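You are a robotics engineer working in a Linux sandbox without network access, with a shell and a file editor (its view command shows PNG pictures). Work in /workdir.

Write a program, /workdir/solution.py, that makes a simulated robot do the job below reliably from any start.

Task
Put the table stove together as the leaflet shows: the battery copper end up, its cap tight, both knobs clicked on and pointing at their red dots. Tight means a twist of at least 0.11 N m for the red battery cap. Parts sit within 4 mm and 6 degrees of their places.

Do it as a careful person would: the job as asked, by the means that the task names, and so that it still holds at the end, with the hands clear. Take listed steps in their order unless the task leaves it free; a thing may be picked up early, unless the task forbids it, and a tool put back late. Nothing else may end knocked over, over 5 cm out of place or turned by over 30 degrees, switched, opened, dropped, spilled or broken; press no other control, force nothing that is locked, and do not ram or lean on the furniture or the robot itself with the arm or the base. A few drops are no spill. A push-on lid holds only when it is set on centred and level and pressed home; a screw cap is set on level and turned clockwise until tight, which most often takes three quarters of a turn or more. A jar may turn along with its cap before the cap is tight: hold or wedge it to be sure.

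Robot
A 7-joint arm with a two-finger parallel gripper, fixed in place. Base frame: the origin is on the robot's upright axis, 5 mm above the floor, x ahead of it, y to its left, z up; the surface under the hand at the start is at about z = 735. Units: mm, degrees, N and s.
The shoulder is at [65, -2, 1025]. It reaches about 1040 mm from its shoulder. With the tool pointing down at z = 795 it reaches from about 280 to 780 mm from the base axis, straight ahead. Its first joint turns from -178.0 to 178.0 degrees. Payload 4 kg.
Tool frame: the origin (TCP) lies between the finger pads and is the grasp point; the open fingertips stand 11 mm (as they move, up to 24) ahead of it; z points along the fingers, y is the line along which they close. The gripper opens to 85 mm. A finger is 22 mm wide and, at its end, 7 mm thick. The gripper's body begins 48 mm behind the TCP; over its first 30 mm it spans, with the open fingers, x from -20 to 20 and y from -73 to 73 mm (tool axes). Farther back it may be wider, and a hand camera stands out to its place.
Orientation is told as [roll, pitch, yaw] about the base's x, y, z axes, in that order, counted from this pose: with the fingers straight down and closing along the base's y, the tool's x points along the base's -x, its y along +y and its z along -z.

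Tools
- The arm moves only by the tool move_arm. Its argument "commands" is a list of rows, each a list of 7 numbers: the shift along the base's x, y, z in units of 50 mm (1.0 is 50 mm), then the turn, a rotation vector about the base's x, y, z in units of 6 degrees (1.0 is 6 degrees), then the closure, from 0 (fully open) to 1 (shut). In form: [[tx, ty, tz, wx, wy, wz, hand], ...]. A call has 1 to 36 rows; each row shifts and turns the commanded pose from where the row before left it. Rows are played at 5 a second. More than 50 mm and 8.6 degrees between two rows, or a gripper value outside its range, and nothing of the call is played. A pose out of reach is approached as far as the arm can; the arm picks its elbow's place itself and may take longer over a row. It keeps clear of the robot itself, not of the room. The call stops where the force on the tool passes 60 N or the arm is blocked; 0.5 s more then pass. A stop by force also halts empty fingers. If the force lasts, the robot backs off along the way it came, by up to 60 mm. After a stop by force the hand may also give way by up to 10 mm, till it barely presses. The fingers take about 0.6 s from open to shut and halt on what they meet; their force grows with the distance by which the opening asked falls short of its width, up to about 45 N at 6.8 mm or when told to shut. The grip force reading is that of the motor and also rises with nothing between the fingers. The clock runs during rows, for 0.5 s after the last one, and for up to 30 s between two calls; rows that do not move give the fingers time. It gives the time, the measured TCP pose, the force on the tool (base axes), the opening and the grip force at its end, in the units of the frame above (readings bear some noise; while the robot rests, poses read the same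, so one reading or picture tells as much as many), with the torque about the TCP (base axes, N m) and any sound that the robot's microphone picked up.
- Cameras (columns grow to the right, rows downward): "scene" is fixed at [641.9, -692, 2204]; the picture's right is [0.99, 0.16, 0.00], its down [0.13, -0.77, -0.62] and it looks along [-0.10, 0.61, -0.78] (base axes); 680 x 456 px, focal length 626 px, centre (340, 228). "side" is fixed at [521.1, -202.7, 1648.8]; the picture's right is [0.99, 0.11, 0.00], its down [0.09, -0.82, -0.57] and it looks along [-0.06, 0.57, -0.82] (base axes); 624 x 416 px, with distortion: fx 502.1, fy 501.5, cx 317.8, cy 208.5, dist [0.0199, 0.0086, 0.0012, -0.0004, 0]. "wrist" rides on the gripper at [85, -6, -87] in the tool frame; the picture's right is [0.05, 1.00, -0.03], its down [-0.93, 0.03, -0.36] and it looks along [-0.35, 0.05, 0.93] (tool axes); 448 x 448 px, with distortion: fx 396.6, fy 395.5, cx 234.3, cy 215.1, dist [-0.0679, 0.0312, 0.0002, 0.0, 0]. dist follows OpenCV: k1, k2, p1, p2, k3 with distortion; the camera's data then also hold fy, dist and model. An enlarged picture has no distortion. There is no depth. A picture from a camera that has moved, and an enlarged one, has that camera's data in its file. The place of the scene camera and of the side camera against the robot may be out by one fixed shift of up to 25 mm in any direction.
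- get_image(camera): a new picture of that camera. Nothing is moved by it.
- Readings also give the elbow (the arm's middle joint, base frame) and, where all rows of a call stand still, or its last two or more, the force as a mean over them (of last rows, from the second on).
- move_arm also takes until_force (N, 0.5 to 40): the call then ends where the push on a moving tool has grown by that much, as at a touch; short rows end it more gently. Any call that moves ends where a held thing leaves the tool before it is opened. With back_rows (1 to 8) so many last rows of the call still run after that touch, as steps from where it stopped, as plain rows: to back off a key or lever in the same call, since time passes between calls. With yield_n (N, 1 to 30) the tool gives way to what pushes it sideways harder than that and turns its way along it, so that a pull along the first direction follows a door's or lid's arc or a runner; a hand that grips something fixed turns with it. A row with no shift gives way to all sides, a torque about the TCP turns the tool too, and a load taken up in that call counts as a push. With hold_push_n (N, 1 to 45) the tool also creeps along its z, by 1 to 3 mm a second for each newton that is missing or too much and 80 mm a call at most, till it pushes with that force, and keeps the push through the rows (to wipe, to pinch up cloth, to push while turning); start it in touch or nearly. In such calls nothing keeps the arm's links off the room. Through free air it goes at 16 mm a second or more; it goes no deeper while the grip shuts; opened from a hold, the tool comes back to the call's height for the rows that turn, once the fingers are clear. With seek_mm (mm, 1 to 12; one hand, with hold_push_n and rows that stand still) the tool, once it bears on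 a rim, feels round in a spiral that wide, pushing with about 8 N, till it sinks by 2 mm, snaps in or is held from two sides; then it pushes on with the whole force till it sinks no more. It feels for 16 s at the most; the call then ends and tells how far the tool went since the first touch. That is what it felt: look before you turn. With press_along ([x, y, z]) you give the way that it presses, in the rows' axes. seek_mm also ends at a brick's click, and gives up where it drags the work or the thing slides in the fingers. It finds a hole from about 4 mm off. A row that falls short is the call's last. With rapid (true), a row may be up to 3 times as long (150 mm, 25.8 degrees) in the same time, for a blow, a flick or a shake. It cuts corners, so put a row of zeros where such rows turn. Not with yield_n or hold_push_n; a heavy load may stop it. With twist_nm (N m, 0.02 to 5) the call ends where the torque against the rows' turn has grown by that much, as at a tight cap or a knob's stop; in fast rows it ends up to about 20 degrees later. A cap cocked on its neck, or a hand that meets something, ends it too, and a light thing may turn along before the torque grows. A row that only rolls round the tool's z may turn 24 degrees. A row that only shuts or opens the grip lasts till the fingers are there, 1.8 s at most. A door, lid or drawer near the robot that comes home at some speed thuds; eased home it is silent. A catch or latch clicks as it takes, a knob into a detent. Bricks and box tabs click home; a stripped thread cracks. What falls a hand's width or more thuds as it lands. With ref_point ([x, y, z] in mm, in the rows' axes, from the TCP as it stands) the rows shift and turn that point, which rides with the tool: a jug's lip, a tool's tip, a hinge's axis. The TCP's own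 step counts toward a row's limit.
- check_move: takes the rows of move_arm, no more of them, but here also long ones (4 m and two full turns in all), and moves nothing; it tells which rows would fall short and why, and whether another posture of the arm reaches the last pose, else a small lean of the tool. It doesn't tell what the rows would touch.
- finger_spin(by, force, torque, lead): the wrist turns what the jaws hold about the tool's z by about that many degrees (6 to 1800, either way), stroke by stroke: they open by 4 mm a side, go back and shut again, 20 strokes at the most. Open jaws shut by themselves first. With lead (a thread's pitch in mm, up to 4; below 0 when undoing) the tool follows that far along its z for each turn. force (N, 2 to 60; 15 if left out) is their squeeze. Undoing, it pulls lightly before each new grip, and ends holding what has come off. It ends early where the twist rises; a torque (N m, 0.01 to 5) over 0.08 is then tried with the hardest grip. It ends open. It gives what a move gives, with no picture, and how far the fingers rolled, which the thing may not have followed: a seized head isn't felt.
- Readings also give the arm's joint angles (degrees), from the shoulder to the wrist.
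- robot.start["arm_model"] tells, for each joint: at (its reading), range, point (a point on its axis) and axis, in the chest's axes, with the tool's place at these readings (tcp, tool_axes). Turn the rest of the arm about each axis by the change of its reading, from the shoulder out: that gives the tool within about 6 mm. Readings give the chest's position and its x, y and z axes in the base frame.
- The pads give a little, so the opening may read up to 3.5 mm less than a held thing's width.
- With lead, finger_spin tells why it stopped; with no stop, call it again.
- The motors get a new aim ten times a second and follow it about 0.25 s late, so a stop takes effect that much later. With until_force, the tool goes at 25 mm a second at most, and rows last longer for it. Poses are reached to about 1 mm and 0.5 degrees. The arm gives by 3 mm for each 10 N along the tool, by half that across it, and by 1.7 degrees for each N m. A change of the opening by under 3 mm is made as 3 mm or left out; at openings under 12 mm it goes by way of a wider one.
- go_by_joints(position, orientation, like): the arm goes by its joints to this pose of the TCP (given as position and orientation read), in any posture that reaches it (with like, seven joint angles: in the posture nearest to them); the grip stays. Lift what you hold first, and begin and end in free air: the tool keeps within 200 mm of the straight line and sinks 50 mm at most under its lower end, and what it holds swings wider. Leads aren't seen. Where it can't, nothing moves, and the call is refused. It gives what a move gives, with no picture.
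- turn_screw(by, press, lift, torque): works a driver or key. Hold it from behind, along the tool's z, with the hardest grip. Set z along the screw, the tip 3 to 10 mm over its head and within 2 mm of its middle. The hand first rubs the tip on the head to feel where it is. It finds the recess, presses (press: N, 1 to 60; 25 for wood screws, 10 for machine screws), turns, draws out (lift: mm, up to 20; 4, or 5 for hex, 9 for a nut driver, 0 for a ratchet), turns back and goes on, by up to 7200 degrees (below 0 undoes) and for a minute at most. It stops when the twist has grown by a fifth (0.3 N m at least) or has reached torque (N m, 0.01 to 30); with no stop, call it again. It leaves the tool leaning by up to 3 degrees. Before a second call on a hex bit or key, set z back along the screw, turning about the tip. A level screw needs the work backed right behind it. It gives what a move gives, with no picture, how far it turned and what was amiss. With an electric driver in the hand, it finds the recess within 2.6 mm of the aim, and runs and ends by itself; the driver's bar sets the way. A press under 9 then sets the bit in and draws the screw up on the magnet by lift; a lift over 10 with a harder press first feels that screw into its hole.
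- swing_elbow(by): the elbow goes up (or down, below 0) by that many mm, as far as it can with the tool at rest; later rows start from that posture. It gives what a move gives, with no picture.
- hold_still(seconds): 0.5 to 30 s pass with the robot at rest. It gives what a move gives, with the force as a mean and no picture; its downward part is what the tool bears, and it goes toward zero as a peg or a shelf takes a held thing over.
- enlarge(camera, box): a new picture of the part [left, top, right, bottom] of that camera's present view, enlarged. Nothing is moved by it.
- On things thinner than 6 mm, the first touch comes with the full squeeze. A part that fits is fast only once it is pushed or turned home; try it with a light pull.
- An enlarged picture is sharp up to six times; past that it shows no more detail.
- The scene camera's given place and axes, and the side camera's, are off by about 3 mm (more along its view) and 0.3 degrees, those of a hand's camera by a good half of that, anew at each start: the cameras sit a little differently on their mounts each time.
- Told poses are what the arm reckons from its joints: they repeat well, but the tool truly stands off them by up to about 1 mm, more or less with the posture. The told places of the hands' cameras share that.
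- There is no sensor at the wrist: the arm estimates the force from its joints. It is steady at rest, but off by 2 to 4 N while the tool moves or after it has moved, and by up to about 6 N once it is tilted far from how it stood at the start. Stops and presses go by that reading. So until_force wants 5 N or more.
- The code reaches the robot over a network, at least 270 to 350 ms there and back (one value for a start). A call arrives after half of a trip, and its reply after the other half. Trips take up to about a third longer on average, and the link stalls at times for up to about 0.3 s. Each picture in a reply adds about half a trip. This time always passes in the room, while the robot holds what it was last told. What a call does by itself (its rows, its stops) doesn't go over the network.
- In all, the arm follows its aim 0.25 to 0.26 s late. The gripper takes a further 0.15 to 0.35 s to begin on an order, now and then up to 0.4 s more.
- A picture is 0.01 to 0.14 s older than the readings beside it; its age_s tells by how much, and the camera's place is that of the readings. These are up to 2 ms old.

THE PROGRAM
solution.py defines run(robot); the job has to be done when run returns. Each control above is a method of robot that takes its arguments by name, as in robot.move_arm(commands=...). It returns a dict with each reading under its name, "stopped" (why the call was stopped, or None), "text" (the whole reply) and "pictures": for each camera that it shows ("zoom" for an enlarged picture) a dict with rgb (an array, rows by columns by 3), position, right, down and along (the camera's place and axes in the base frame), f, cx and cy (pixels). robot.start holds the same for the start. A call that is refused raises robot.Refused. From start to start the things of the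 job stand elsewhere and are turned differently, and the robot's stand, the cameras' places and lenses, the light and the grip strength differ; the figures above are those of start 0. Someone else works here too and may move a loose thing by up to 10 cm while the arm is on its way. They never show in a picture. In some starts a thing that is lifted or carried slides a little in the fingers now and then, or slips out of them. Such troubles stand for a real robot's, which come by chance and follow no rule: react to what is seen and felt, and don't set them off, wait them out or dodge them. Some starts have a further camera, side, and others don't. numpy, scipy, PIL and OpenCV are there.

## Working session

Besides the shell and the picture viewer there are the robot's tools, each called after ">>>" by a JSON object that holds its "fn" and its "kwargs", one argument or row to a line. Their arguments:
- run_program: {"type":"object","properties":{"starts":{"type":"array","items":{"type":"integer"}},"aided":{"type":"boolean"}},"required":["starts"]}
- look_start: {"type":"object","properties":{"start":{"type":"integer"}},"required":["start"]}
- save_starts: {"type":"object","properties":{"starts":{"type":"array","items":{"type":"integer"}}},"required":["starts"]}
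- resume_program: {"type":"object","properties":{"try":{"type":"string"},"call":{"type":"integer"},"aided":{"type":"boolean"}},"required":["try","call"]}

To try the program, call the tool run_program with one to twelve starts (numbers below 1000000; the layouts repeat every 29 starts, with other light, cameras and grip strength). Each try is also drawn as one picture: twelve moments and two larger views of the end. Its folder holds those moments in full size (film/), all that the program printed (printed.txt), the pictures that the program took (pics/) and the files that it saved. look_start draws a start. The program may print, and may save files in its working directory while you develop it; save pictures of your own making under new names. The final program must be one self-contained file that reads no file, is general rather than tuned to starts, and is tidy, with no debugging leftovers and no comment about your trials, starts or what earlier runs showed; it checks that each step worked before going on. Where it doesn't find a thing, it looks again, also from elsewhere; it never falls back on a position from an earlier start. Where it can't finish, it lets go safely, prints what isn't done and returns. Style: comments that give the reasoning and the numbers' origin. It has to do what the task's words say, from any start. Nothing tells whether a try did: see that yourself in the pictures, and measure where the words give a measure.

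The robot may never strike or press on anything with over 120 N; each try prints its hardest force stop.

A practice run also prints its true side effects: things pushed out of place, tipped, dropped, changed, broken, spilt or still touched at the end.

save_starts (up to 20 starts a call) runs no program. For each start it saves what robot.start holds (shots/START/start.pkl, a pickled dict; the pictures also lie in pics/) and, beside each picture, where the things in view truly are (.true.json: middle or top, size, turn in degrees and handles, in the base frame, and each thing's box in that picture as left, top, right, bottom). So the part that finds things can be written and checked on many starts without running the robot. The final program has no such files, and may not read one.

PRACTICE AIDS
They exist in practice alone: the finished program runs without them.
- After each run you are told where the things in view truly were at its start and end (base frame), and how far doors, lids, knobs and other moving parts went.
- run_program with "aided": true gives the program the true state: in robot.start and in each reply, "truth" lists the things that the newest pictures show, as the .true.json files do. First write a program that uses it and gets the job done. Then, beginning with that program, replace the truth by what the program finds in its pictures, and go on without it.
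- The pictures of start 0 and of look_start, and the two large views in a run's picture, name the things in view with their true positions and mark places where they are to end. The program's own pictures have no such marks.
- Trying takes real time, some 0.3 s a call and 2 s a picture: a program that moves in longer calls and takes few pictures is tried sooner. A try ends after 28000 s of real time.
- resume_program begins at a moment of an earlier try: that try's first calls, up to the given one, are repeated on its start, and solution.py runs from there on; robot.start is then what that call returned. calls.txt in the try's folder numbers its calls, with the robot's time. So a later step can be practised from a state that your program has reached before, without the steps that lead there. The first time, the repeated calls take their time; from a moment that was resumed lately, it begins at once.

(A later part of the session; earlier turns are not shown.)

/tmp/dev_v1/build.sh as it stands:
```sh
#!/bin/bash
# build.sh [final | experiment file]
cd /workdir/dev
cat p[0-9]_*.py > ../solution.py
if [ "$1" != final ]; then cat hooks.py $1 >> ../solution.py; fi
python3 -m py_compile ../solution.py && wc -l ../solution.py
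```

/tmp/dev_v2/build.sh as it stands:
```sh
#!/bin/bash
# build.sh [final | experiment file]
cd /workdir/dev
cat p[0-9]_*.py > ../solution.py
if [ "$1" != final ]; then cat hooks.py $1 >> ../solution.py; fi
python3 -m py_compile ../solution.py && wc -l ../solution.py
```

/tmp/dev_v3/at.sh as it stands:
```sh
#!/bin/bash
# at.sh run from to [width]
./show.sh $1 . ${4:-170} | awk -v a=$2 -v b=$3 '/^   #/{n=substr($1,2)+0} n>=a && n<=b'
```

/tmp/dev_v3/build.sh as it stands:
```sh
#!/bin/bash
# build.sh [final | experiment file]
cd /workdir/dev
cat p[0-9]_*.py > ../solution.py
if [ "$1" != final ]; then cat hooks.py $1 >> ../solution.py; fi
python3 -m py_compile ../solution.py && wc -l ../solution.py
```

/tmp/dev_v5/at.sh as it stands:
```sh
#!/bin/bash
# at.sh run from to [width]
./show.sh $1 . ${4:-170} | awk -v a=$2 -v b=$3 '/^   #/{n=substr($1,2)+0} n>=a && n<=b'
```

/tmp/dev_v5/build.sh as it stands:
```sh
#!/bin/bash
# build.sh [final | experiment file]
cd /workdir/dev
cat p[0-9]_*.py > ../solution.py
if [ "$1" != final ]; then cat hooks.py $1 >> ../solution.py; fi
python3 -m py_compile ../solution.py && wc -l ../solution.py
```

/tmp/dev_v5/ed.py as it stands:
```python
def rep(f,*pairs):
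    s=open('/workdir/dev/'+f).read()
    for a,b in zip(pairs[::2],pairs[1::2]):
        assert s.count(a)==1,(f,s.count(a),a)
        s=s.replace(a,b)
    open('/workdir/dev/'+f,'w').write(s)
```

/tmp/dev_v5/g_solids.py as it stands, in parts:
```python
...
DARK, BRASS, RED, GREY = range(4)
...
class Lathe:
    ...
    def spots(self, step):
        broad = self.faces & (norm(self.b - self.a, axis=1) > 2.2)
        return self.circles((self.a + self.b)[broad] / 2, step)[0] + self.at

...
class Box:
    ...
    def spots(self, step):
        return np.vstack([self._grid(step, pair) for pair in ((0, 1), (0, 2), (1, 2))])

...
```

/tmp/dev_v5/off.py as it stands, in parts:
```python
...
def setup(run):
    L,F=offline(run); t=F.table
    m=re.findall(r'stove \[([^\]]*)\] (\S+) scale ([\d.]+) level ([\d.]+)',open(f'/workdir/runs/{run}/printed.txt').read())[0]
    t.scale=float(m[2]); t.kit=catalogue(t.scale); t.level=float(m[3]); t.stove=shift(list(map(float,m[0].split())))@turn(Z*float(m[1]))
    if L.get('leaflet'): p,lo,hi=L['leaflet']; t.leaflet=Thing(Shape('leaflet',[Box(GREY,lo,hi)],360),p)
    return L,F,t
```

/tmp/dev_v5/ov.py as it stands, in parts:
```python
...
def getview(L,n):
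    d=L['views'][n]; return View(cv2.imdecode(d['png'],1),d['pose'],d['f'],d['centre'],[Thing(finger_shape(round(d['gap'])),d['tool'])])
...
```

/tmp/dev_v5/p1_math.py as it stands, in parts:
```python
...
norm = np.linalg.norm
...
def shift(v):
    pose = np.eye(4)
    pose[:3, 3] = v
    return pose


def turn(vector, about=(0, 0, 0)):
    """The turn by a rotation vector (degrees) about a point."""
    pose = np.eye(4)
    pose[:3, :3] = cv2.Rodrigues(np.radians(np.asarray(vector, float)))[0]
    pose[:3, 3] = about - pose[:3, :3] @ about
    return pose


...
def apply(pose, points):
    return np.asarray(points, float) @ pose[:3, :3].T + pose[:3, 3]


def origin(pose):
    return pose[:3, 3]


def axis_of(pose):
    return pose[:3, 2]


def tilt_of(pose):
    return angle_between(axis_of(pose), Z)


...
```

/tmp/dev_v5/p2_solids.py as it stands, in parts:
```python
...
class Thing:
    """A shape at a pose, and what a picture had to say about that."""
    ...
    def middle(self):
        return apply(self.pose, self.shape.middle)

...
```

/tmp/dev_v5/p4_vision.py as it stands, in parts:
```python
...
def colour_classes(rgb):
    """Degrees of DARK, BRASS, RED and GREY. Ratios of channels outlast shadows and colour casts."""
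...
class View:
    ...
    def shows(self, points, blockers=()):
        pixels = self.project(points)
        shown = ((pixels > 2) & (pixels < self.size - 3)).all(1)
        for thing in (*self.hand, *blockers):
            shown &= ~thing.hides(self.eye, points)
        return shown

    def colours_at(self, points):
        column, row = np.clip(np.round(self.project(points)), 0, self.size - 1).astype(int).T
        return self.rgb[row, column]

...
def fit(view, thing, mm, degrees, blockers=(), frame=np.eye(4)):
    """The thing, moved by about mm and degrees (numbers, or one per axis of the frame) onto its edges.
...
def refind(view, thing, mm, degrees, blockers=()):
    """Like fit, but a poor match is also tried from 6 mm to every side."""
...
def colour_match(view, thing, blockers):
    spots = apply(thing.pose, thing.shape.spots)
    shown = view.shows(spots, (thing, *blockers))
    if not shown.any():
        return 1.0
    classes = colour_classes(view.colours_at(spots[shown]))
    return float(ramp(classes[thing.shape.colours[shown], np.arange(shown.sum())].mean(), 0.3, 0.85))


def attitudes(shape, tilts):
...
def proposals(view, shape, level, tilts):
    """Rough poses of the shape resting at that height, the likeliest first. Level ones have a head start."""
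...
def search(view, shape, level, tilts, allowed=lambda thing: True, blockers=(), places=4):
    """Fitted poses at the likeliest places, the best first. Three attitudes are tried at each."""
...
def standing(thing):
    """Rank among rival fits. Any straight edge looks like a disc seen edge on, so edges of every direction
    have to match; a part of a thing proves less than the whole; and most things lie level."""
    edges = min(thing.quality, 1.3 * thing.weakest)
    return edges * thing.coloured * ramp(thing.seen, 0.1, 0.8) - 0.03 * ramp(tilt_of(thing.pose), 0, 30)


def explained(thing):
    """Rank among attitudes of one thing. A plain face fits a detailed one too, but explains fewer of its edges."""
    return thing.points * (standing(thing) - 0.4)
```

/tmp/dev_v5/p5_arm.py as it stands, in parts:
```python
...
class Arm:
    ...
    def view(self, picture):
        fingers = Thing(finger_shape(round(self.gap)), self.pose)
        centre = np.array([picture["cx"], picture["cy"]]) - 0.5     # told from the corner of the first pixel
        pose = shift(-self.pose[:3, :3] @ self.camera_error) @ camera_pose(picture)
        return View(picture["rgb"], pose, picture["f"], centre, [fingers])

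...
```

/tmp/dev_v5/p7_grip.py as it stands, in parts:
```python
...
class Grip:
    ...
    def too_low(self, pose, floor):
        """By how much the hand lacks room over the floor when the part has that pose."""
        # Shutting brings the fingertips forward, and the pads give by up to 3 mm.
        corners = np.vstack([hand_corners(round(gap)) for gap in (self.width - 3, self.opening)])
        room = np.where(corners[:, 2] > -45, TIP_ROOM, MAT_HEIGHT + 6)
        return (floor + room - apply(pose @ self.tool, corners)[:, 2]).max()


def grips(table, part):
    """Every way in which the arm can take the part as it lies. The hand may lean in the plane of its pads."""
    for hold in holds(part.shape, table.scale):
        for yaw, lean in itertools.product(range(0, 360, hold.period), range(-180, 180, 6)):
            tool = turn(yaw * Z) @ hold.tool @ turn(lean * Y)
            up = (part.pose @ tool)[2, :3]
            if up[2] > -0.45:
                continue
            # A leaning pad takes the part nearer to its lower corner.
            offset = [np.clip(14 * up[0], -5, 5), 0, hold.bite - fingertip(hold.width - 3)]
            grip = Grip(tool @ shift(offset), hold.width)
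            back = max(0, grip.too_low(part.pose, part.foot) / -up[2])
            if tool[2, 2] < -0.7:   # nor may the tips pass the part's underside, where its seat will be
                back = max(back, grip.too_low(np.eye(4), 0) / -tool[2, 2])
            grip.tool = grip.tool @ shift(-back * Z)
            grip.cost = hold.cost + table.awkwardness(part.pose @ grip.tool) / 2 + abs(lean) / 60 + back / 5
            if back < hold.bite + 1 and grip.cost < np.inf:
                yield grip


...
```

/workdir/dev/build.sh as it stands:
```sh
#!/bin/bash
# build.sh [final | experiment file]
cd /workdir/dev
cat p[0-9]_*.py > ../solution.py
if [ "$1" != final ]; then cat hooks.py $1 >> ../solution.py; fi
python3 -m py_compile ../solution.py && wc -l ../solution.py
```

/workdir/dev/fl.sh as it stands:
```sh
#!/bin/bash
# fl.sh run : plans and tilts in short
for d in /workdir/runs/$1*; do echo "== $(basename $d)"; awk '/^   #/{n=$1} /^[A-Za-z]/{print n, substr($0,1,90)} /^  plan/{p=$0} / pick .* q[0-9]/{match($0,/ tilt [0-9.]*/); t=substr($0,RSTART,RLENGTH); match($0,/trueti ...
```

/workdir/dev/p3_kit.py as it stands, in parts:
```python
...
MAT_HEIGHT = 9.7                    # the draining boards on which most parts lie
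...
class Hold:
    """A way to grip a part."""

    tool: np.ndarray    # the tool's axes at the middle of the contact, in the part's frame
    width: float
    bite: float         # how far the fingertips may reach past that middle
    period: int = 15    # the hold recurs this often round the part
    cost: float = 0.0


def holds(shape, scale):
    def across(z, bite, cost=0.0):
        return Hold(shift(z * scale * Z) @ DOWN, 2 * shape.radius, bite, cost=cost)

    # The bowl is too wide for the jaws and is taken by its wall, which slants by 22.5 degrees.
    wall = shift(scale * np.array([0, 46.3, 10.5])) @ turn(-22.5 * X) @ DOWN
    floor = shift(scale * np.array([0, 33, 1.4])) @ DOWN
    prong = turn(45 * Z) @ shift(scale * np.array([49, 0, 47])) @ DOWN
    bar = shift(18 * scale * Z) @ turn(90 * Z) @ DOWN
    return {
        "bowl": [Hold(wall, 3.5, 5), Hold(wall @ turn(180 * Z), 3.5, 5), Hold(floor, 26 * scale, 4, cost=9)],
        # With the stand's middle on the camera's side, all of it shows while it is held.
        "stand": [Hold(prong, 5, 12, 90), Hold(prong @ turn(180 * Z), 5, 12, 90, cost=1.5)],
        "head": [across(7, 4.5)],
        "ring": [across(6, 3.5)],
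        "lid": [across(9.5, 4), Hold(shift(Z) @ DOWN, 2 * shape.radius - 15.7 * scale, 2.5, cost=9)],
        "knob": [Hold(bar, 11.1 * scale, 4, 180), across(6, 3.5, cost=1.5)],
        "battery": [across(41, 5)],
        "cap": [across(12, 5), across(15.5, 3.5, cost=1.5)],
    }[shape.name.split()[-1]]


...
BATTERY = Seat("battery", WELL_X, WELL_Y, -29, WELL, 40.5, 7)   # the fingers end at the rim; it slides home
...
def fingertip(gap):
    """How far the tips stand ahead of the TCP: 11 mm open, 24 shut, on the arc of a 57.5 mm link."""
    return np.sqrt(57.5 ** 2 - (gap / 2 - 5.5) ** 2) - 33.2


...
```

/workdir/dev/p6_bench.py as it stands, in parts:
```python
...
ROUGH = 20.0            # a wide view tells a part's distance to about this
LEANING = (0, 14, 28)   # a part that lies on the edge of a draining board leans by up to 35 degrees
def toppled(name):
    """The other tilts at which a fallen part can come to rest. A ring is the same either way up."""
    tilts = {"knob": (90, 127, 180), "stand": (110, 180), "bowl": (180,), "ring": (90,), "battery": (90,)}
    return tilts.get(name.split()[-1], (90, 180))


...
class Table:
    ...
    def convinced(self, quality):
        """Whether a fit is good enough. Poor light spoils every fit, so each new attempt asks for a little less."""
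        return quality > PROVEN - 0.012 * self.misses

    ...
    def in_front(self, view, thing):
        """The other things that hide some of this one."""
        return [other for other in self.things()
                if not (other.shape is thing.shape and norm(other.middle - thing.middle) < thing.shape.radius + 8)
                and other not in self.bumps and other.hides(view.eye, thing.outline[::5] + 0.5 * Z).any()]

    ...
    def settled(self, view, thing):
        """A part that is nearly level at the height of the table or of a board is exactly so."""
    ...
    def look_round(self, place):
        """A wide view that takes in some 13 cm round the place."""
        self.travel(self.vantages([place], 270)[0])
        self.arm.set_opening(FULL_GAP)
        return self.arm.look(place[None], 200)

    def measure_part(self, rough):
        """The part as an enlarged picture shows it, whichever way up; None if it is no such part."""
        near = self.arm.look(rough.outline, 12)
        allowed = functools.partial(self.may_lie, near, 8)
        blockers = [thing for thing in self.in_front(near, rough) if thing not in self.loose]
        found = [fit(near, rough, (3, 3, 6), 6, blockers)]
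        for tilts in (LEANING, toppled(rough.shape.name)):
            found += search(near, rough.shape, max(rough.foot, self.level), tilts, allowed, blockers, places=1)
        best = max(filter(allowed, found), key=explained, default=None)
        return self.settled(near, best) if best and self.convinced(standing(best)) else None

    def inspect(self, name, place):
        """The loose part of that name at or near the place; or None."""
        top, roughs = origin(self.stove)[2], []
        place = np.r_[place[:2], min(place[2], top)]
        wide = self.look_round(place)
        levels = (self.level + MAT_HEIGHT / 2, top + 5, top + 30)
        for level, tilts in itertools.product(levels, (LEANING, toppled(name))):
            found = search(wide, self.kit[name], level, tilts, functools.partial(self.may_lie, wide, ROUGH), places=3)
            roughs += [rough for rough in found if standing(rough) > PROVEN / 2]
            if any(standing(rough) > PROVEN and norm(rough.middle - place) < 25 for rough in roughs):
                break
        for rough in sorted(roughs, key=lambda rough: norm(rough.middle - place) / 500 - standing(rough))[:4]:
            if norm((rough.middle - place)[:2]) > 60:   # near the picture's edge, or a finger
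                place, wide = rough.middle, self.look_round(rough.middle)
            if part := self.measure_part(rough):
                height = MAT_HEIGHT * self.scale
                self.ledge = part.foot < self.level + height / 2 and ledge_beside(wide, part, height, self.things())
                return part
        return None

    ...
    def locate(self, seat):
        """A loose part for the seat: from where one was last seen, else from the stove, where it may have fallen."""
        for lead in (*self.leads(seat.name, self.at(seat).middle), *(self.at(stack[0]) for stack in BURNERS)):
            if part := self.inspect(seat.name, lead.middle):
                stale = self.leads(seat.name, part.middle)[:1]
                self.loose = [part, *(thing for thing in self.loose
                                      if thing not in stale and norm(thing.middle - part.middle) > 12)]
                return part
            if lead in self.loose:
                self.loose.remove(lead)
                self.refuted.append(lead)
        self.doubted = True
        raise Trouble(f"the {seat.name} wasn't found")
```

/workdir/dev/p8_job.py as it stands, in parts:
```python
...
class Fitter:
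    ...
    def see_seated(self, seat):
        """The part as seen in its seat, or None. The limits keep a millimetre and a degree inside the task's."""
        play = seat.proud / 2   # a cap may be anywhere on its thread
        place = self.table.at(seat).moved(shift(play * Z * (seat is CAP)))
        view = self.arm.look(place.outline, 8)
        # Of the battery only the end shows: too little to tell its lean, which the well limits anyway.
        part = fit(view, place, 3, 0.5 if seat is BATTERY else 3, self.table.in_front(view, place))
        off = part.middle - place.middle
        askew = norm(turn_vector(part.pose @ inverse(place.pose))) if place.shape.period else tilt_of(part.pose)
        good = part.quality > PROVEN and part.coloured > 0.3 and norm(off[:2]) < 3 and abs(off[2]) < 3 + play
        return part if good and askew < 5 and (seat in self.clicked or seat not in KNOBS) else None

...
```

View /tmp/ov.png

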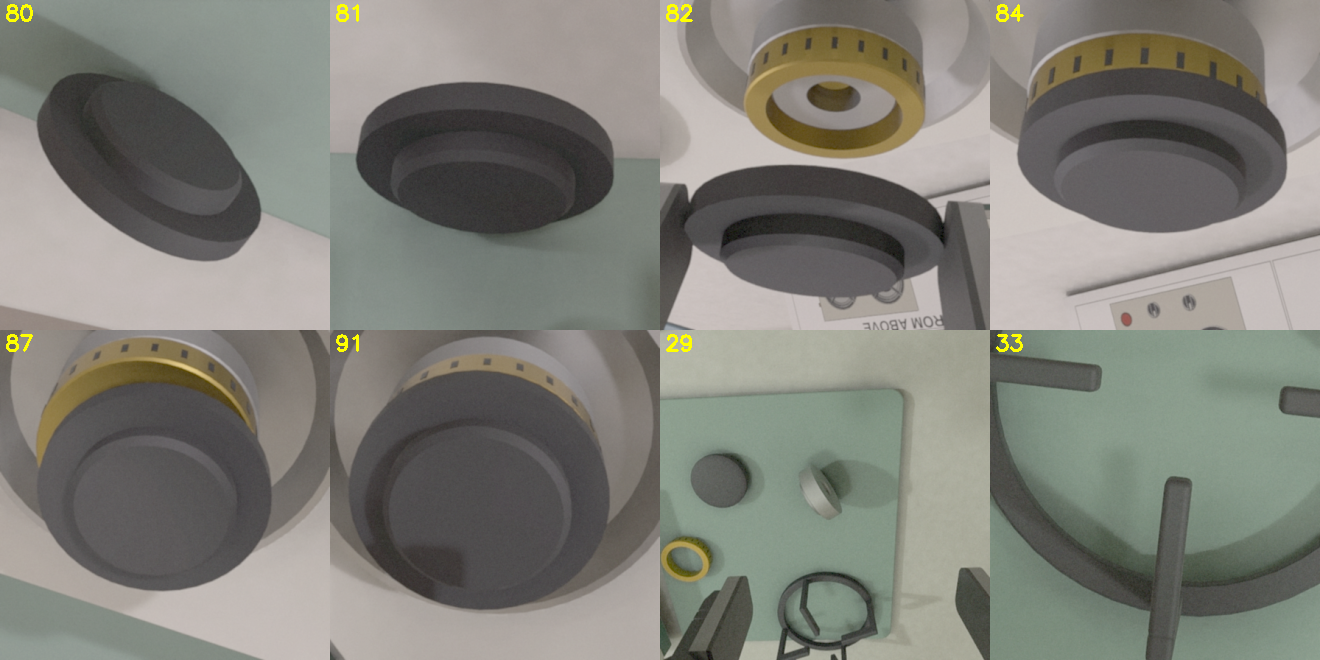

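```bash
cd /workdir/dev && export OMP_NUM_THREADS=1 OPENBLAS_NUM_THREADS=1 && python3 - <<'E'
from ed import rep
rep('p4_vision.py','''    return thing.points * (standing(thing) - 0.4)
''','''    return thing.points * (standing(thing) - 0.4)


def true_way_up(view, thing, blockers):
    """A lid's brim looks the same either way up. Only the faint edges of its plug tell that it is upside down."""
    if not thing.shape.name.endswith("lid"):
        return thing
    flipped = Thing(thing.shape, thing.pose @ turn(180 * X, 0.7 * thing.shape.height * Z))   # about the brim's middle
    return max(thing, fit(view, flipped, 2, 3, blockers), key=lambda found: found.points * (found.quality - 0.25))
''')
rep('p6_bench.py','''        return self.settled(near, best) if best and self.convinced(standing(best)) else None
''','''        if best and self.convinced(standing(best)):
            return self.settled(near, true_way_up(near, best, blockers))
        return None
''','''    def inspect(self, name, place):
        """The loose part of that name at or near the place; or None."""
        top, roughs = origin(self.stove)[2], []
        place = np.r_[place[:2], min(place[2], top)]
        wide = self.look_round(place)
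        levels = (self.level + MAT_HEIGHT / 2, top + 5, top + 30)
        for level, tilts in itertools.product(levels, (LEANING, toppled(name))):
            found = search(wide, self.kit[name], level, tilts, functools.partial(self.may_lie, wide, ROUGH), places=3)
''','''    def inspect(self, name, lead):
        """The loose part of that name at or near the lead; or None."""
        top = origin(self.stove)[2]
        place = np.r_[lead.middle[:2], min(lead.middle[2], top)]
        wide = self.look_round(place)
        allowed = functools.partial(self.may_lie, wide, ROUGH)
        # A part that was set on its edge shows too little for a search, but its pose is known.
        roughs = [refind(wide, lead, 4, 6)] if tilt_of(lead.pose) > 45 and allowed(lead) else []
        levels = (self.level + MAT_HEIGHT / 2, top + 5, top + 30)
        for level, tilts in itertools.product(levels, (LEANING, toppled(name))):
            found = search(wide, self.kit[name], level, tilts, allowed, places=3)
''','self.inspect(seat.name, lead.middle)','self.inspect(seat.name, lead)')
rep('p8_job.py','''        # Of the battery only the end shows: too little to tell its lean, which the well limits anyway.
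        part = fit(view, place, 3, 0.5 if seat is BATTERY else 3, self.table.in_front(view, place))
''','''        blockers = self.table.in_front(view, place)
        # Of the battery only the end shows: too little to tell its lean, which the well limits anyway.
        part = true_way_up(view, fit(view, place, 3, 0.5 if seat is BATTERY else 3, blockers), blockers)
''')
E
./build.sh; cat > q15.py <<'E'
from off import *
# twin test on all saved lid views
up=[];dn=[]
for d in sorted(glob.glob('/workdir/runs/0[23]*/log.pkl')):
    run=d.split('/')[-2]
    try: L,F,t=setup(run)
    except Exception: continue
    for f in L['fits']:
        if f['name'].endswith('lid') and f['tag'] in('see_seated','measure_part') and f['q']>.42:
            v=getview(L,f['view']); a=fit(v,Thing(t.kit[f['name']],f['pose']),1,1)
            T=[x for x in L['views'][f['view']]['truth'] if x['name']==f['name'] and norm(a.middle-x['centre'])<12]
            if not T or 30<T[0]['tilt']<150 or 30<tilt_of(a.pose)<150: continue
            b=fit(v,Thing(a.shape,a.pose@turn(180*X,.7*a.shape.height*Z)),2,3)
            if tilt_of(a.pose)>90: a,b=b,a
            r=(b.points*b.quality-a.points*a.quality)/(b.points-a.points)
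            (dn if T[0]['tilt']>90 else up).append((round(float(r),2),run[:3]+run[9:],f['view']))
print(len(up),sorted(up)[-6:]); print(sorted(dn))
E
timeout 570 python3 q15.py
cat > q16.py <<'E'
from off import *
run,n,name=sys.argv[1].split(':'); n=int(n); L,F,t=setup(run); v=getview(L,n); c=[x for x in L['views'][n]['truth'] if NAME.get(x['name'],x['name'])==name][0]['centre']
P=proposals(v,t.kit[name],t.level+5,toppled(name)); print(len(P),[round(float(p.quality),2) for p in P[:3]])
for i,p in [(i,p) for i,p in enumerate(P) if norm(p.middle-c)<20][:4]:
    q=fit(v,p,(4,4,7),10); print(i,round(p.quality,2),axis_of(p.pose).round(2),'-> st %.2f q %.2f'%(standing(q),q.quality),(q.middle-c).round())
E
python3 q16.py "030_start203:29:large burner head"
```

```text
1770 ../solution.py
175 [(0.05, '023112', 57), (0.05, '028247', 57), (0.05, '029204', 65), (0.15, '02025', 57), (0.16, '022101', 47), (0.22, '023115', 51)]
[(0.44, '030204', 87), (0.46, '030204', 77), (0.49, '030204', 91), (0.5, '030204', 99), (0.52, '030204', 106), (0.52, '030204', 108), (0.55, '022106', 60), (0.61, '030204', 84), (0.71, '030213', 86)]
184 [0.61, 0.51, 0.51]
14 0.38 [ 0.99 -0.1   0.  ] -> st 0.19 q 0.69 [ 1.  0. -1.]
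43 0.33 [ 0.95 -0.31  0.  ] -> st 0.19 q 0.69 [ 1.  0. -1.]
49 0.33 [-0.95  0.31  0.  ] -> st 0.11 q 0.47 [ 0.  4. -8.]
77 0.31 [ 0.87 -0.5  -0.  ] -> st 0.19 q 0.69 [1. 0. 0.]
```

```bash
cd /workdir/dev && export OMP_NUM_THREADS=1 OPENBLAS_NUM_THREADS=1 && sed -i 's/found.points \* (found.quality - 0.25))/found.points * (found.quality - 1 \/ 3))/' p4_vision.py && ./build.sh && cat >> q16.py <<'E'
p=[p for p in P if norm(p.middle-c)<20][0]; q=fit(v,p,(4,4,7),10); print(q.weakest,q.coloured,q.seen)
sp=apply(q.pose,q.shape.spots); s=v.shows(sp,(q,)); print(v.colours_at(sp[s])[::4].tolist())
E
python3 q16.py "030_start203:29:large burner head" | tail -2
```

```text
1770 ../solution.py
0.6672469680639236 0.3149920105934143 1.0
[[30, 35, 27], [34, 40, 31], [35, 39, 30], [37, 43, 32], [36, 45, 32], [29, 32, 24], [74, 75, 61], [103, 109, 96], [52, 62, 49], [34, 40, 28], [37, 41, 33], [34, 40, 28], [33, 39, 29], [36, 44, 34], [29, 35, 26], [29, 33, 25], [71, 71, 59], [107, 112, 99], [58, 65, 53]]
```

```bash
cd /workdir/dev && python3 - <<'E'
from ed import rep
rep('p4_vision.py','''    classes = colour_classes(view.colours_at(spots[shown]))
''','''    classes = colour_classes(view.colours_at(spots[shown]))
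    if 60 < tilt_of(thing.pose) < 120:  # a steel face that stands on edge mirrors the dark room
        classes[GREY] = np.maximum(classes[GREY], 0.7 * classes[DARK])
''')
E
f() { ./at.sh $1 $2 $3 210 | sed -e 's/ T\[[^]]*\]//' -e 's/ j\[[^]]*\]//' -e 's/ d\[.*err/ err/' | grep -v "search\|^>\|swing\|measure_p" | tr -s ' ' | cut -c1-130; echo; }; f 030_start204 777 782; f 030_start204 880 884; f 030_start213 528 532; f 028_start207 297 302
```

```text
 #778 1531.7 n26 p[271.5 640.8 792.3] o[-0.4 53.4 -27.0] F[-0.7 -1.4 -0.5] g23.1/0.1 
 v198 pick knob q0.78 s1.00 c1.0 at[226.2 664.8 753.8] tilt 179.6 err[ 0.2 -0.2 -1.2] truetilt 180
 #781 1537.7 n3 UF p[241.4 656.8 766.8] o[0.1 53.7 -28.6] F[0.2 -1.8 -0.1] g23.1/0.1 
 #782 1539.2 n1 p[241.5 656.8 767.0] o[0.1 53.7 -28.5] F[0.2 -1.7 0.0] g0.0/30.4 
knob: the fingers missed the knob

 #882 1769.7 n9 p[21.9 566.6 821.6] o[8.7 5.9 -163.8] F[0.4 -0.7 0.0] g23.1/0.1 
 v218 pick knob q0.73 s1.00 c1.0 at[ 35.4 560.4 759.4] tilt 89.9 err[-0.6 -0.6 1.4] truetilt 90
 #884 1772.9 n3 UF p[26.3 564.6 790.8] o[11.1 6.0 -163.6] F[-0.3 -0.7 1.0] g24.0/2.0 STOP2
knob: the fingers didn't get down to the knob

 #529 1056.0 n8 p[696.8 124.5 817.9] o[-11.6 -23.4 -84.5] F[1.5 0.3 0.1] g23.6/0.0 
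 v129 pick knob q0.88 s1.00 c1.0 at[688.3 97.7 758.5] tilt 89.7 err[ 0.3 -0.3 -0.5] truetilt 90
 #532 1060.4 n3 UF p[694.1 111.1 788.0] o[-12.4 -23.0 -83.7] F[-0.3 -0.5 1.8] g23.6/0.6 STOP3
knob: the fingers didn't get down to the knob

 #297 531.1 n1 p[521.0 17.2 947.2] o[0.2 0.0 -45.3] F[-0.2 -1.0 0.5] g85.3/0.1 
 plan 1.0s ('cost 1.68' 'width 10.9' 'lean pick 27 drop 34' array([ 0. 20. 22.6]))
 #300 554.1 n9 p[633.9 -46.6 818.9] o[-23.2 15.1 -62.5] F[0.4 -1.1 -0.1] g23.2/0.0 
 v85 pick knob q0.75 s1.00 c1.0 at[604. -42.6 759.2] tilt 82.7 err[ 0. -0.6 0.2] truetilt 83
 #302 557.4 n3 UF p[617.6 -45.6 785.9] o[-22.3 15.1 -62.3] F[0.5 0.8 0.9] g23.2/0.2 STOP3
knob: the fingers didn't get down to the knob
```

```bash
cd /workdir/dev && python3 - <<'E'
from ed import rep
rep('p3_kit.py','''    cost: float = 0.0


def holds''','''    cost: float = 0.0
    shoulder: float = 0.0   # the height up to which the part is too wide to go between the fingers


def holds''','Hold(bar, 11.1 * scale, 4, 180)','Hold(bar, 11.1 * scale, 4, 180, shoulder=9.5 * scale)')
rep('p7_grip.py','''            up = (part.pose @ tool)[2, :3]
            if up[2] > -0.45:
                continue
''','''            up, from_top = (part.pose @ tool)[2, :3], tool[2, 2] < -0.7
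            if up[2] > -0.45 or hold.shoulder and not from_top:
                continue
''','''            offset = [np.clip(14 * up[0], -5, 5), 0, hold.bite - fingertip(hold.width - 3)]
            grip = Grip(tool @ shift(offset), hold.width)
''','''            aside = np.clip(14 * (tool[2, 0] if hold.shoulder else up[0]), -5, 5)
            grip = Grip(tool @ shift([aside, 0, hold.bite - fingertip(hold.width - 3)]), hold.width)
''','''            if tool[2, 2] < -0.7:   # nor may the tips pass the part's underside, where its seat will be
                back = max(back, grip.too_low(np.eye(4), 0) / -tool[2, 2])
''','''            if from_top:    # nor may the tips pass the shoulder, or the part's underside, where its seat will be
                back = max(back, grip.too_low(np.eye(4), hold.shoulder) / -tool[2, 2])
''')
E
sed -i 's/if (a\[2\]>30) print/if (a[2]>30 \&\& n!=m) print/; s/substr(p,RSTART,RLENGTH)}/substr(p,RSTART,RLENGTH); m=n}/' fl.sh; ./build.sh e7.py; cp -r /workdir/dev /tmp/dev_v6
```

```text
1805 ../solution.py
```

>>> {"fn": "run_program", "kwargs": {
  "starts": [203,204,235,243],
  "aided": true
}}

```text
start 203: the program ran to its end; ended at 1396 s after 749 calls; force stops 0; side effects: none; picture: runs/031_start203/film.png
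truly, at the start (base frame, mm): table stove middle [391.0, 444.0, 775.0], turned -42.0 degrees; drip bowl middle [2.0, 669.0, 751.0], turned -124.0 degrees; large burner head middle [321.0, 735.0, 744.0], turned -135.0 degrees; large flame ring middle [219.0, 573.0, 750.0], turned -161.0 degrees; large burner lid middle [115.0, 548.0, 751.0], turned -47.0 degrees; iron pot stand middle [171.0, 742.0, 772.0], turned 111.0 degrees; drip bowl middle [699.0, 192.0, 751.0], turned -109.0 degrees; small burner head middle [654.0, 443.0, 749.0], turned 157.0 degrees; small flame ring middle [581.0, 329.0, 750.0], turned 68.0 degrees; small burner lid middle [564.0, 246.0, 751.0], turned -76.0 degrees; iron pot stand middle [793.0, 336.0, 769.0], turned -44.0 degrees; battery middle [496.0, 167.0, 768.0], turned -118.0 degrees; stove knob middle [156.0, 425.0, 747.0], turned 130.0 degrees; stove knob middle [447.0, 203.0, 756.0], turned -161.0 degrees; red battery cap middle [609.0, 101.0, 755.0], turned 139.0 degrees; grey draining board middle [636.0, 235.0, 739.0], turned -41.0 degrees
truly, at the end (base frame, mm): table stove middle [391.0, 444.0, 775.0], turned -42.0 degrees; drip bowl middle [355.0, 516.0, 801.0], turned -164.0 degrees; large burner head middle [355.0, 517.0, 813.0], turned 108.0 degrees; large flame ring middle [356.0, 518.0, 823.0], turned -172.0 degrees; large burner lid middle [356.0, 518.0, 830.0], turned 103.0 degrees; iron pot stand middle [171.0, 742.0, 772.0], turned 111.0 degrees; drip bowl middle [465.0, 417.0, 801.0], turned -63.0 degrees; small burner head middle [466.0, 415.0, 813.0], turned 95.0 degrees; small flame ring middle [465.0, 415.0, 823.0], turned 83.0 degrees; small burner lid middle [780.0, 12.0, 742.0], turned 10.0 degrees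; iron pot stand middle [793.0, 336.0, 769.0], turned -44.0 degrees; battery middle [496.0, 167.0, 768.0], turned -118.0 degrees; stove knob middle [156.0, 425.0, 747.0], turned 130.0 degrees; stove knob middle [447.0, 203.0, 756.0], turned -161.0 degrees; red battery cap middle [609.0, 102.0, 755.0], turned 139.0 degrees; green draining board middle [136.0, 631.0, 739.0], turned -45.0 degrees
                                                                                                                                                                                                                                                                                                                                                                                                                                                                                                                                                                                                                                                                                                                                                                                                                                                                                                                                                                                                                                                                                                                                                                                                                                                                                                                                                                                                                                                                                                                                                                                                                                                                                                                                                                                                                                                                                                                                                                                                                                                                                   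                                                                                                                                                                                                                                                                                                                                                                                                                                                                        
 END calls 749 t 1396.1 cpu 192 mem 613

start 204: the program ran to its end; ended at 1907 s after 909 calls; force stops 0; side effects: none; picture: runs/031_start204/film.png
truly, at the start (base frame, mm): table stove middle [427.0, 392.0, 774.0], turned -48.0 degrees; drip bowl middle [33.0, 559.0, 749.0], turned -114.0 degrees; large burner head middle [338.0, 758.0, 742.0], turned -165.0 degrees; large flame ring middle [422.0, 638.0, 739.0], turned -60.0 degrees; large burner lid middle [188.0, 499.0, 749.0], turned -112.0 degrees; iron pot stand middle [211.0, 669.0, 771.0], turned 48.0 degrees; drip bowl middle [704.0, 55.0, 749.0], turned 116.0 degrees; small burner head middle [718.0, 349.0, 751.0], turned -95.0 degrees; small flame ring middle [674.0, 238.0, 748.0], turned -48.0 degrees; small burner lid middle [649.0, 159.0, 749.0], turned 114.0 degrees; iron pot stand middle [778.0, 178.0, 771.0], turned -57.0 degrees; battery middle [573.0, 156.0, 767.0], turned -18.0 degrees; stove knob middle [131.0, 414.0, 755.0], turned -112.0 degrees; stove knob middle [488.0, 122.0, 745.0], turned 73.0 degrees; red battery cap middle [600.0, 20.0, 753.0], turned -139.0 degrees; green draining board middle [179.0, 607.0, 737.0], turned -51.0 degrees
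truly, at the end (base frame, mm): table stove middle [427.0, 392.0, 774.0], turned -48.0 degrees; drip bowl middle [398.0, 470.0, 801.0], turned -133.0 degrees; large burner head middle [399.0, 470.0, 813.0], turned -85.0 degrees; large flame ring middle [399.0, 470.0, 824.0], turned -77.0 degrees; large burner lid middle [399.0, 470.0, 831.0], turned 113.0 degrees; iron pot stand middle [399.0, 470.0, 823.0], turned 41.0 degrees; drip bowl middle [501.0, 354.0, 801.0], turned 157.0 degrees; small burner head middle [500.0, 353.0, 813.0], turned -7.0 degrees; small flame ring middle [500.0, 352.0, 824.0], turned -35.0 degrees; small burner lid middle [501.0, 352.0, 831.0], turned 8.0 degrees; iron pot stand middle [502.0, 354.0, 823.0], turned -49.0 degrees; battery middle [452.0, 249.0, 789.0], turned -4.0 degrees; stove knob middle [394.0, 301.0, 807.0], turned -49.0 degrees; stove knob middle [333.0, 370.0, 807.0], turned -49.0 degrees; red battery cap middle [452.0, 248.0, 807.0], turned -111.0 degrees; grey draining board middle [677.0, 181.0, 737.0], turned -53.0 degrees
                                                                                                                                                                                                                                                                                                                                                                                                                                                                                                                                                                                                                                                                                                                                                                                                                                                                                                                                                                                                                                                                                                                                                                                                                                                                                                                                                        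                                                                                                                                                                                                                                                                                                                                                                                                                                                                                                                                                                                                                                                                                                                                                                                                                                                                                                                                                                                                                                                                                                                                                                                                   
 END calls 909 t 1907.2 cpu 208 mem 541

start 235: the program ran to its end; ended at 1809 s after 869 calls; force stops 0; side effects: none; picture: runs/031_start235/film.png
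truly, at the start (base frame, mm): table stove middle [379.0, 328.0, 772.0], turned -56.0 degrees; drip bowl middle [83.0, 666.0, 750.0], turned -20.0 degrees; large burner head middle [143.0, 553.0, 751.0], turned -112.0 degrees; large flame ring middle [324.0, 635.0, 748.0], turned 150.0 degrees; large burner lid middle [241.0, 566.0, 749.0], turned 34.0 degrees; iron pot stand middle [211.0, 670.0, 770.0], turned 24.0 degrees; drip bowl middle [594.0, -3.0, 750.0], turned 167.0 degrees; small burner head middle [746.0, 240.0, 741.0], turned -73.0 degrees; small flame ring middle [535.0, 96.0, 748.0], turned -176.0 degrees; small burner lid middle [573.0, 165.0, 749.0], turned 31.0 degrees; iron pot stand middle [729.0, 116.0, 770.0], turned -125.0 degrees; battery middle [462.0, 6.0, 766.0], turned -77.0 degrees; stove knob middle [81.0, 449.0, 755.0], turned 177.0 degrees; stove knob middle [433.0, 91.0, 755.0], turned -9.0 degrees; red battery cap middle [518.0, -56.0, 753.0], turned -138.0 degrees; green draining board middle [180.0, 605.0, 737.0], turned -61.0 degrees
truly, at the end (base frame, mm): table stove middle [379.0, 328.0, 772.0], turned -56.0 degrees; drip bowl middle [361.0, 405.0, 798.0], turned -46.0 degrees; large burner head middle [361.0, 405.0, 809.0], turned 65.0 degrees; large flame ring middle [361.0, 405.0, 819.0], turned 124.0 degrees; large burner lid middle [361.0, 405.0, 826.0], turned 179.0 degrees; iron pot stand middle [362.0, 405.0, 818.0], turned 34.0 degrees; drip bowl middle [444.0, 283.0, 798.0], turned -159.0 degrees; small burner head middle [445.0, 283.0, 809.0], turned 124.0 degrees; small flame ring middle [445.0, 282.0, 819.0], turned -141.0 degrees; small burner lid middle [445.0, 282.0, 826.0], turned -120.0 degrees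; iron pot stand middle [444.0, 282.0, 818.0], turned -56.0 degrees; battery middle [385.0, 189.0, 786.0], turned -42.0 degrees; stove knob middle [337.0, 245.0, 804.0], turned -56.0 degrees; stove knob middle [286.0, 318.0, 804.0], turned -55.0 degrees; red battery cap middle [385.0, 188.0, 803.0], turned -88.0 degrees; grey draining board middle [605.0, 91.0, 737.0], turned -50.0 degrees
                                                                                                                                                                                                                                                                                                                                                                                                                                                                                                                                                                                                                                                                                                                                                                                                                                                                                                                                                                                                                                                                                                                                                                                                                                                                                                                                                                                                                                                                                                                                                                                                                                                                                                                                                                                                                                                                                                                                                                                                                                                                                       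                                                                                                                                                                                                                                                                                                                                                                                                                                                                    
 END calls 869 t 1808.5 cpu 154 mem 606

start 243: the program ran to its end; ended at 1900 s after 920 calls; force stops 0; side effects: none; picture: runs/031_start243/film.png
truly, at the start (base frame, mm): table stove middle [432.0, 418.0, 778.0], turned 140.0 degrees; drip bowl middle [78.0, 561.0, 755.0], turned -88.0 degrees; large burner head middle [369.0, 756.0, 747.0], turned -94.0 degrees; large flame ring middle [174.0, 516.0, 754.0], turned 32.0 degrees; large burner lid middle [253.0, 630.0, 755.0], turned 92.0 degrees; iron pot stand middle [211.0, 744.0, 775.0], turned 115.0 degrees; drip bowl middle [643.0, 124.0, 755.0], turned -78.0 degrees; small burner head middle [673.0, 362.0, 757.0], turned 68.0 degrees; small flame ring middle [625.0, 263.0, 754.0], turned -67.0 degrees; small burner lid middle [557.0, 252.0, 755.0], turned -167.0 degrees; iron pot stand middle [784.0, 251.0, 775.0], turned -49.0 degrees; battery middle [564.0, 110.0, 772.0], turned 43.0 degrees; stove knob middle [130.0, 465.0, 760.0], turned -119.0 degrees; stove knob middle [471.0, 177.0, 760.0], turned -109.0 degrees; red battery cap middle [569.0, 40.0, 754.0], turned 5.0 degrees; green draining board middle [183.0, 642.0, 743.0], turned -44.0 degrees
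truly, at the end (base frame, mm): table stove middle [432.0, 418.0, 778.0], turned 140.0 degrees; drip bowl middle [358.0, 443.0, 804.0], turned -96.0 degrees; large burner head middle [472.0, 349.0, 815.0], turned 17.0 degrees; large flame ring middle [471.0, 349.0, 825.0], turned -8.0 degrees; large burner lid middle [471.0, 348.0, 832.0], turned 99.0 degrees; iron pot stand middle [358.0, 443.0, 824.0], turned 51.0 degrees; drip bowl middle [471.0, 349.0, 804.0], turned -60.0 degrees; small burner head middle [357.0, 443.0, 815.0], turned 67.0 degrees; small flame ring middle [357.0, 444.0, 825.0], turned -46.0 degrees; small burner lid middle [357.0, 444.0, 832.0], turned -89.0 degrees; iron pot stand middle [470.0, 349.0, 824.0], turned -40.0 degrees; battery middle [388.0, 551.0, 792.0], turned 88.0 degrees; stove knob middle [519.0, 453.0, 810.0], turned 140.0 degrees; stove knob middle [450.0, 509.0, 810.0], turned 140.0 degrees; red battery cap middle [388.0, 550.0, 809.0], turned -65.0 degrees; green draining board middle [183.0, 642.0, 743.0], turned -44.0 degrees
                                                                                                                                                                                                                                                                                                                                                                                                                                                                                                                                                                                                                                                                                                                                                                                                                                                                                                                                                                                                                                                                                                                                                                                                                                                                                                                                                          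                                                                                                                                                                                                                                                                                                                                                                                                                                                                                                                                                                                                                                                                                                                                                                                                                                                                                                                                                                                                                                                                                                                                                                                                 
 END calls 920 t 1899.9 cpu 384 mem 570
```

```bash
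cd /workdir/dev && ./build.sh; ./fl.sh 031 | grep -v "UPSET.*cost" | tr -s ' ' | sed -e 's/burner //g' -e 's/lean pick//' -e 's/truetilt/t/' -e 's/ q0.* tilt/ tilt/'
```

```text
1773 ../solution.py
== 031_start203
#116 large head tilt 90.0 t 90  22 drop 22
#130 large head tilt 179.6 t 180  55 drop 36
#143 large head tilt 90.1 t 90  19 drop 35
#180 UPSET failed the arm stopped in row 4: the held thing left the tool; the commanded pose is
#202 small head tilt 89.9 t 90  42 drop 21
#286 large lid tilt 86.4 t 90  0 drop 0
#300 large lid tilt 179.2 t 180  55 drop 36
#314 large lid tilt 1.8 t 90  6 drop 0
#317 large lid: the fingers missed the large lid
#324 large lid tilt 89.5 t 90  11 drop 32
#393 large lid: the large lid is no longer where it was
#437 small lid tilt 90.2 t 90  0 drop 0
#450 small lid tilt 179.0 t 180  54 drop 36
#453 small lid: the fingers missed the small lid
#462 small lid tilt 179.1 t 180  55 drop 36
#467 small lid: the arm stopped in row 15: the held thing left the tool; the commanded p
#478 small lid tilt 7.3 t 180  30 drop 30
#481 small lid: the fingers missed the small lid
#535 small lid tilt 0.3 t 180  30 drop 30
#538 small lid: the fingers missed the small lid
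#565 small lid tilt 10.3 t 180  5 drop 24
#568 small lid: the fingers missed the small lid
#582 small lid tilt 9.1 t 180  4 drop 6
#585 small lid: the fingers missed the small lid
#619 small lid tilt 86.3 t 180  25 drop 31
#619 small lid: the small lid is no longer where it was
#704 small lid tilt 16.4 t 180  9 drop 24
#707 small lid: the fingers missed the small lid
#725 small lid tilt 6.0 t 180  0 drop 0
#728 small lid: the fingers missed the small lid
#744 small lid tilt 10.4 t 180  21 drop 0
#747 small lid: the fingers missed the small lid
#749 FAILED small lid
== 031_start204
#116 large head tilt 89.7 t 90  23 drop 22
#130 large head tilt 179.6 t 180  54 drop 36
#144 large head tilt 90.3 t 90  13 drop 35
#190 small head tilt 89.7 t 90  0 drop 0
#204 small head tilt 179.5 t 180  54 drop 36
#218 small head tilt 90.3 t 90  12 drop 38
#300 large lid tilt 88.2 t 90  0 drop 0
#314 large lid tilt 179.9 t 180  54 drop 36
#328 large lid tilt 90.2 t 90  12 drop 32
#375 small lid tilt 88.4 t 90  0 drop 0
#389 small lid tilt 179.4 t 180  54 drop 36
#403 small lid tilt 87.0 t 90  59 drop 30
#430 small lid: the small lid doesn't go in
#446 small lid tilt 179.4 t 180  54 drop 36
#520 small lid tilt 90.4 t 90  13 drop 34
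#619 knob tilt 89.7 t 90  42 drop 27
#655 knob tilt 89.5 t 90  0 drop 0
#673 knob tilt 179.8 t 180  60 drop 30
#688 knob tilt 83.5 t 83  20 drop 34
#763 battery cap tilt 89.8 t 90  0 drop 0
#777 battery cap tilt 179.3 t 180  53 drop 36
#791 battery cap tilt 90.2 t 90  13 drop 35
#909 ALL DONE
== 031_start235
#115 large head tilt 89.8 t 90  23 drop 22
#129 large head tilt 179.3 t 180  54 drop 36
#143 large head tilt 90.3 t 90  12 drop 35
#189 small head tilt 90.3 t 90  0 drop 0
#202 small head tilt 179.3 t 180  54 drop 36
#217 small head tilt 90.6 t 90  19 drop 38
#300 large lid tilt 86.7 t 90  0 drop 0
#314 large lid tilt 179.3 t 180  54 drop 36
#328 large lid tilt 89.8 t 90  21 drop 26
#376 small lid tilt 90.5 t 90  0 drop 0
#389 small lid tilt 178.8 t 180  54 drop 36
#403 small lid tilt 90.4 t 90  19 drop 34
#499 knob tilt 83.1 t 83  36 drop 27
#543 knob tilt 89.5 t 90  0 drop 0
#561 knob tilt 179.7 t 180  60 drop 30
#577 knob tilt 89.8 t 90  28 drop 40
#646 battery cap tilt 90.1 t 90  0 drop 0
#661 battery cap tilt 179.7 t 180  54 drop 36
#677 battery cap tilt 89.6 t 90  22 drop 39
#679 battery cap: the fingers didn't get down to the battery cap
#687 battery cap: the hand can't get at the battery cap
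#750 battery cap tilt 89.7 t 90  17 drop 45
#869 ALL DONE
== 031_start243
#114 large head tilt 89.8 t 90  23 drop 22
#127 large head tilt 179.9 t 180  54 drop 36
#140 large head tilt 90.1 t 90  12 drop 35
#189 small head tilt 90.2 t 90  0 drop 0
#203 small head tilt 179.8 t 180  55 drop 36
#216 small head tilt 90.0 t 90  23 drop 32
#300 large lid tilt 88.5 t 90  0 drop 0
#314 large lid tilt 179.7 t 180  54 drop 36
#328 large lid tilt 90.4 t 90  19 drop 32
#377 small lid tilt 88.6 t 90  0 drop 0
#391 small lid tilt 179.7 t 180  55 drop 36
#406 small lid tilt 89.8 t 90  9 drop 34
#502 knob tilt 126.8 t 127  54 drop 40
#531 knob: the knob didn't click
#535 knob: the arm can't reach its goal
#626 knob tilt 89.9 t 90  0 drop 0
#644 knob tilt 179.5 t 180  60 drop 30
#657 knob tilt 90.3 t 90  12 drop 46
#732 battery cap tilt 89.6 t 90  0 drop 0
#746 battery cap tilt 178.7 t 180  55 drop 36
#746 battery cap: the battery cap is no longer where it was
#757 battery cap tilt 179.3 t 180  55 drop 36
#771 battery cap tilt 89.6 t 90  12 drop 35
#920 ALL DONE
```

```bash
cd /workdir/dev && ls && wc -l p*.py && cat build.sh && awk 'length>120' p*.py | head
```

```text
at.sh
b1.py
b2.py
build.sh
c1.py
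c2.py
caps.py
capt.py
dr.py
dr2.py
e1.py
e2.py
e3.py
e4.py
e5.py
e6.py
e7.py
ed.py
fake.py
fl.sh
g1.py
g2.py
g3.py
g4.py
g5.py
g_core.py
g_solids.py
he.py
hooks.py
l3.py
lf.py
lib.py
lm.py
m1.py
m2.py
m4.py
m5.py
m6.py
m7.py
m8.py
mem.py
mont.py
mv.py
mv1.py
off.py
ok.py
ov.py
p1_math.py
p2_solids.py
p3_kit.py
p4_vision.py
p5_arm.py
p6_bench.py
p7_grip.py
p8_job.py
q1.py
q10.py
q11.py
q12.py
q13.py
q14.py
q15.py
q16.py
q2.py
q3.py
q4.py
q5.py
q6.py
q7.py
q8.py
q9.py
s1.py
s2.py
s3.py
s4.py
s5.py
show.sh
st.py
st2.py
t1.py
t2.py
tab.py
tr.sh
v1.py
x_base.py
   88 p1_math.py
  200 p2_solids.py
  182 p3_kit.py
  324 p4_vision.py
  165 p5_arm.py
  354 p6_bench.py
   74 p7_grip.py
  306 p8_job.py
 1693 total
#!/bin/bash
# build.sh [final | experiment file]
cd /workdir/dev
cat p[0-9]_*.py > ../solution.py
if [ "$1" != final ]; then cat hooks.py $1 >> ../solution.py; fi
python3 -m py_compile ../solution.py && wc -l ../solution.py
```

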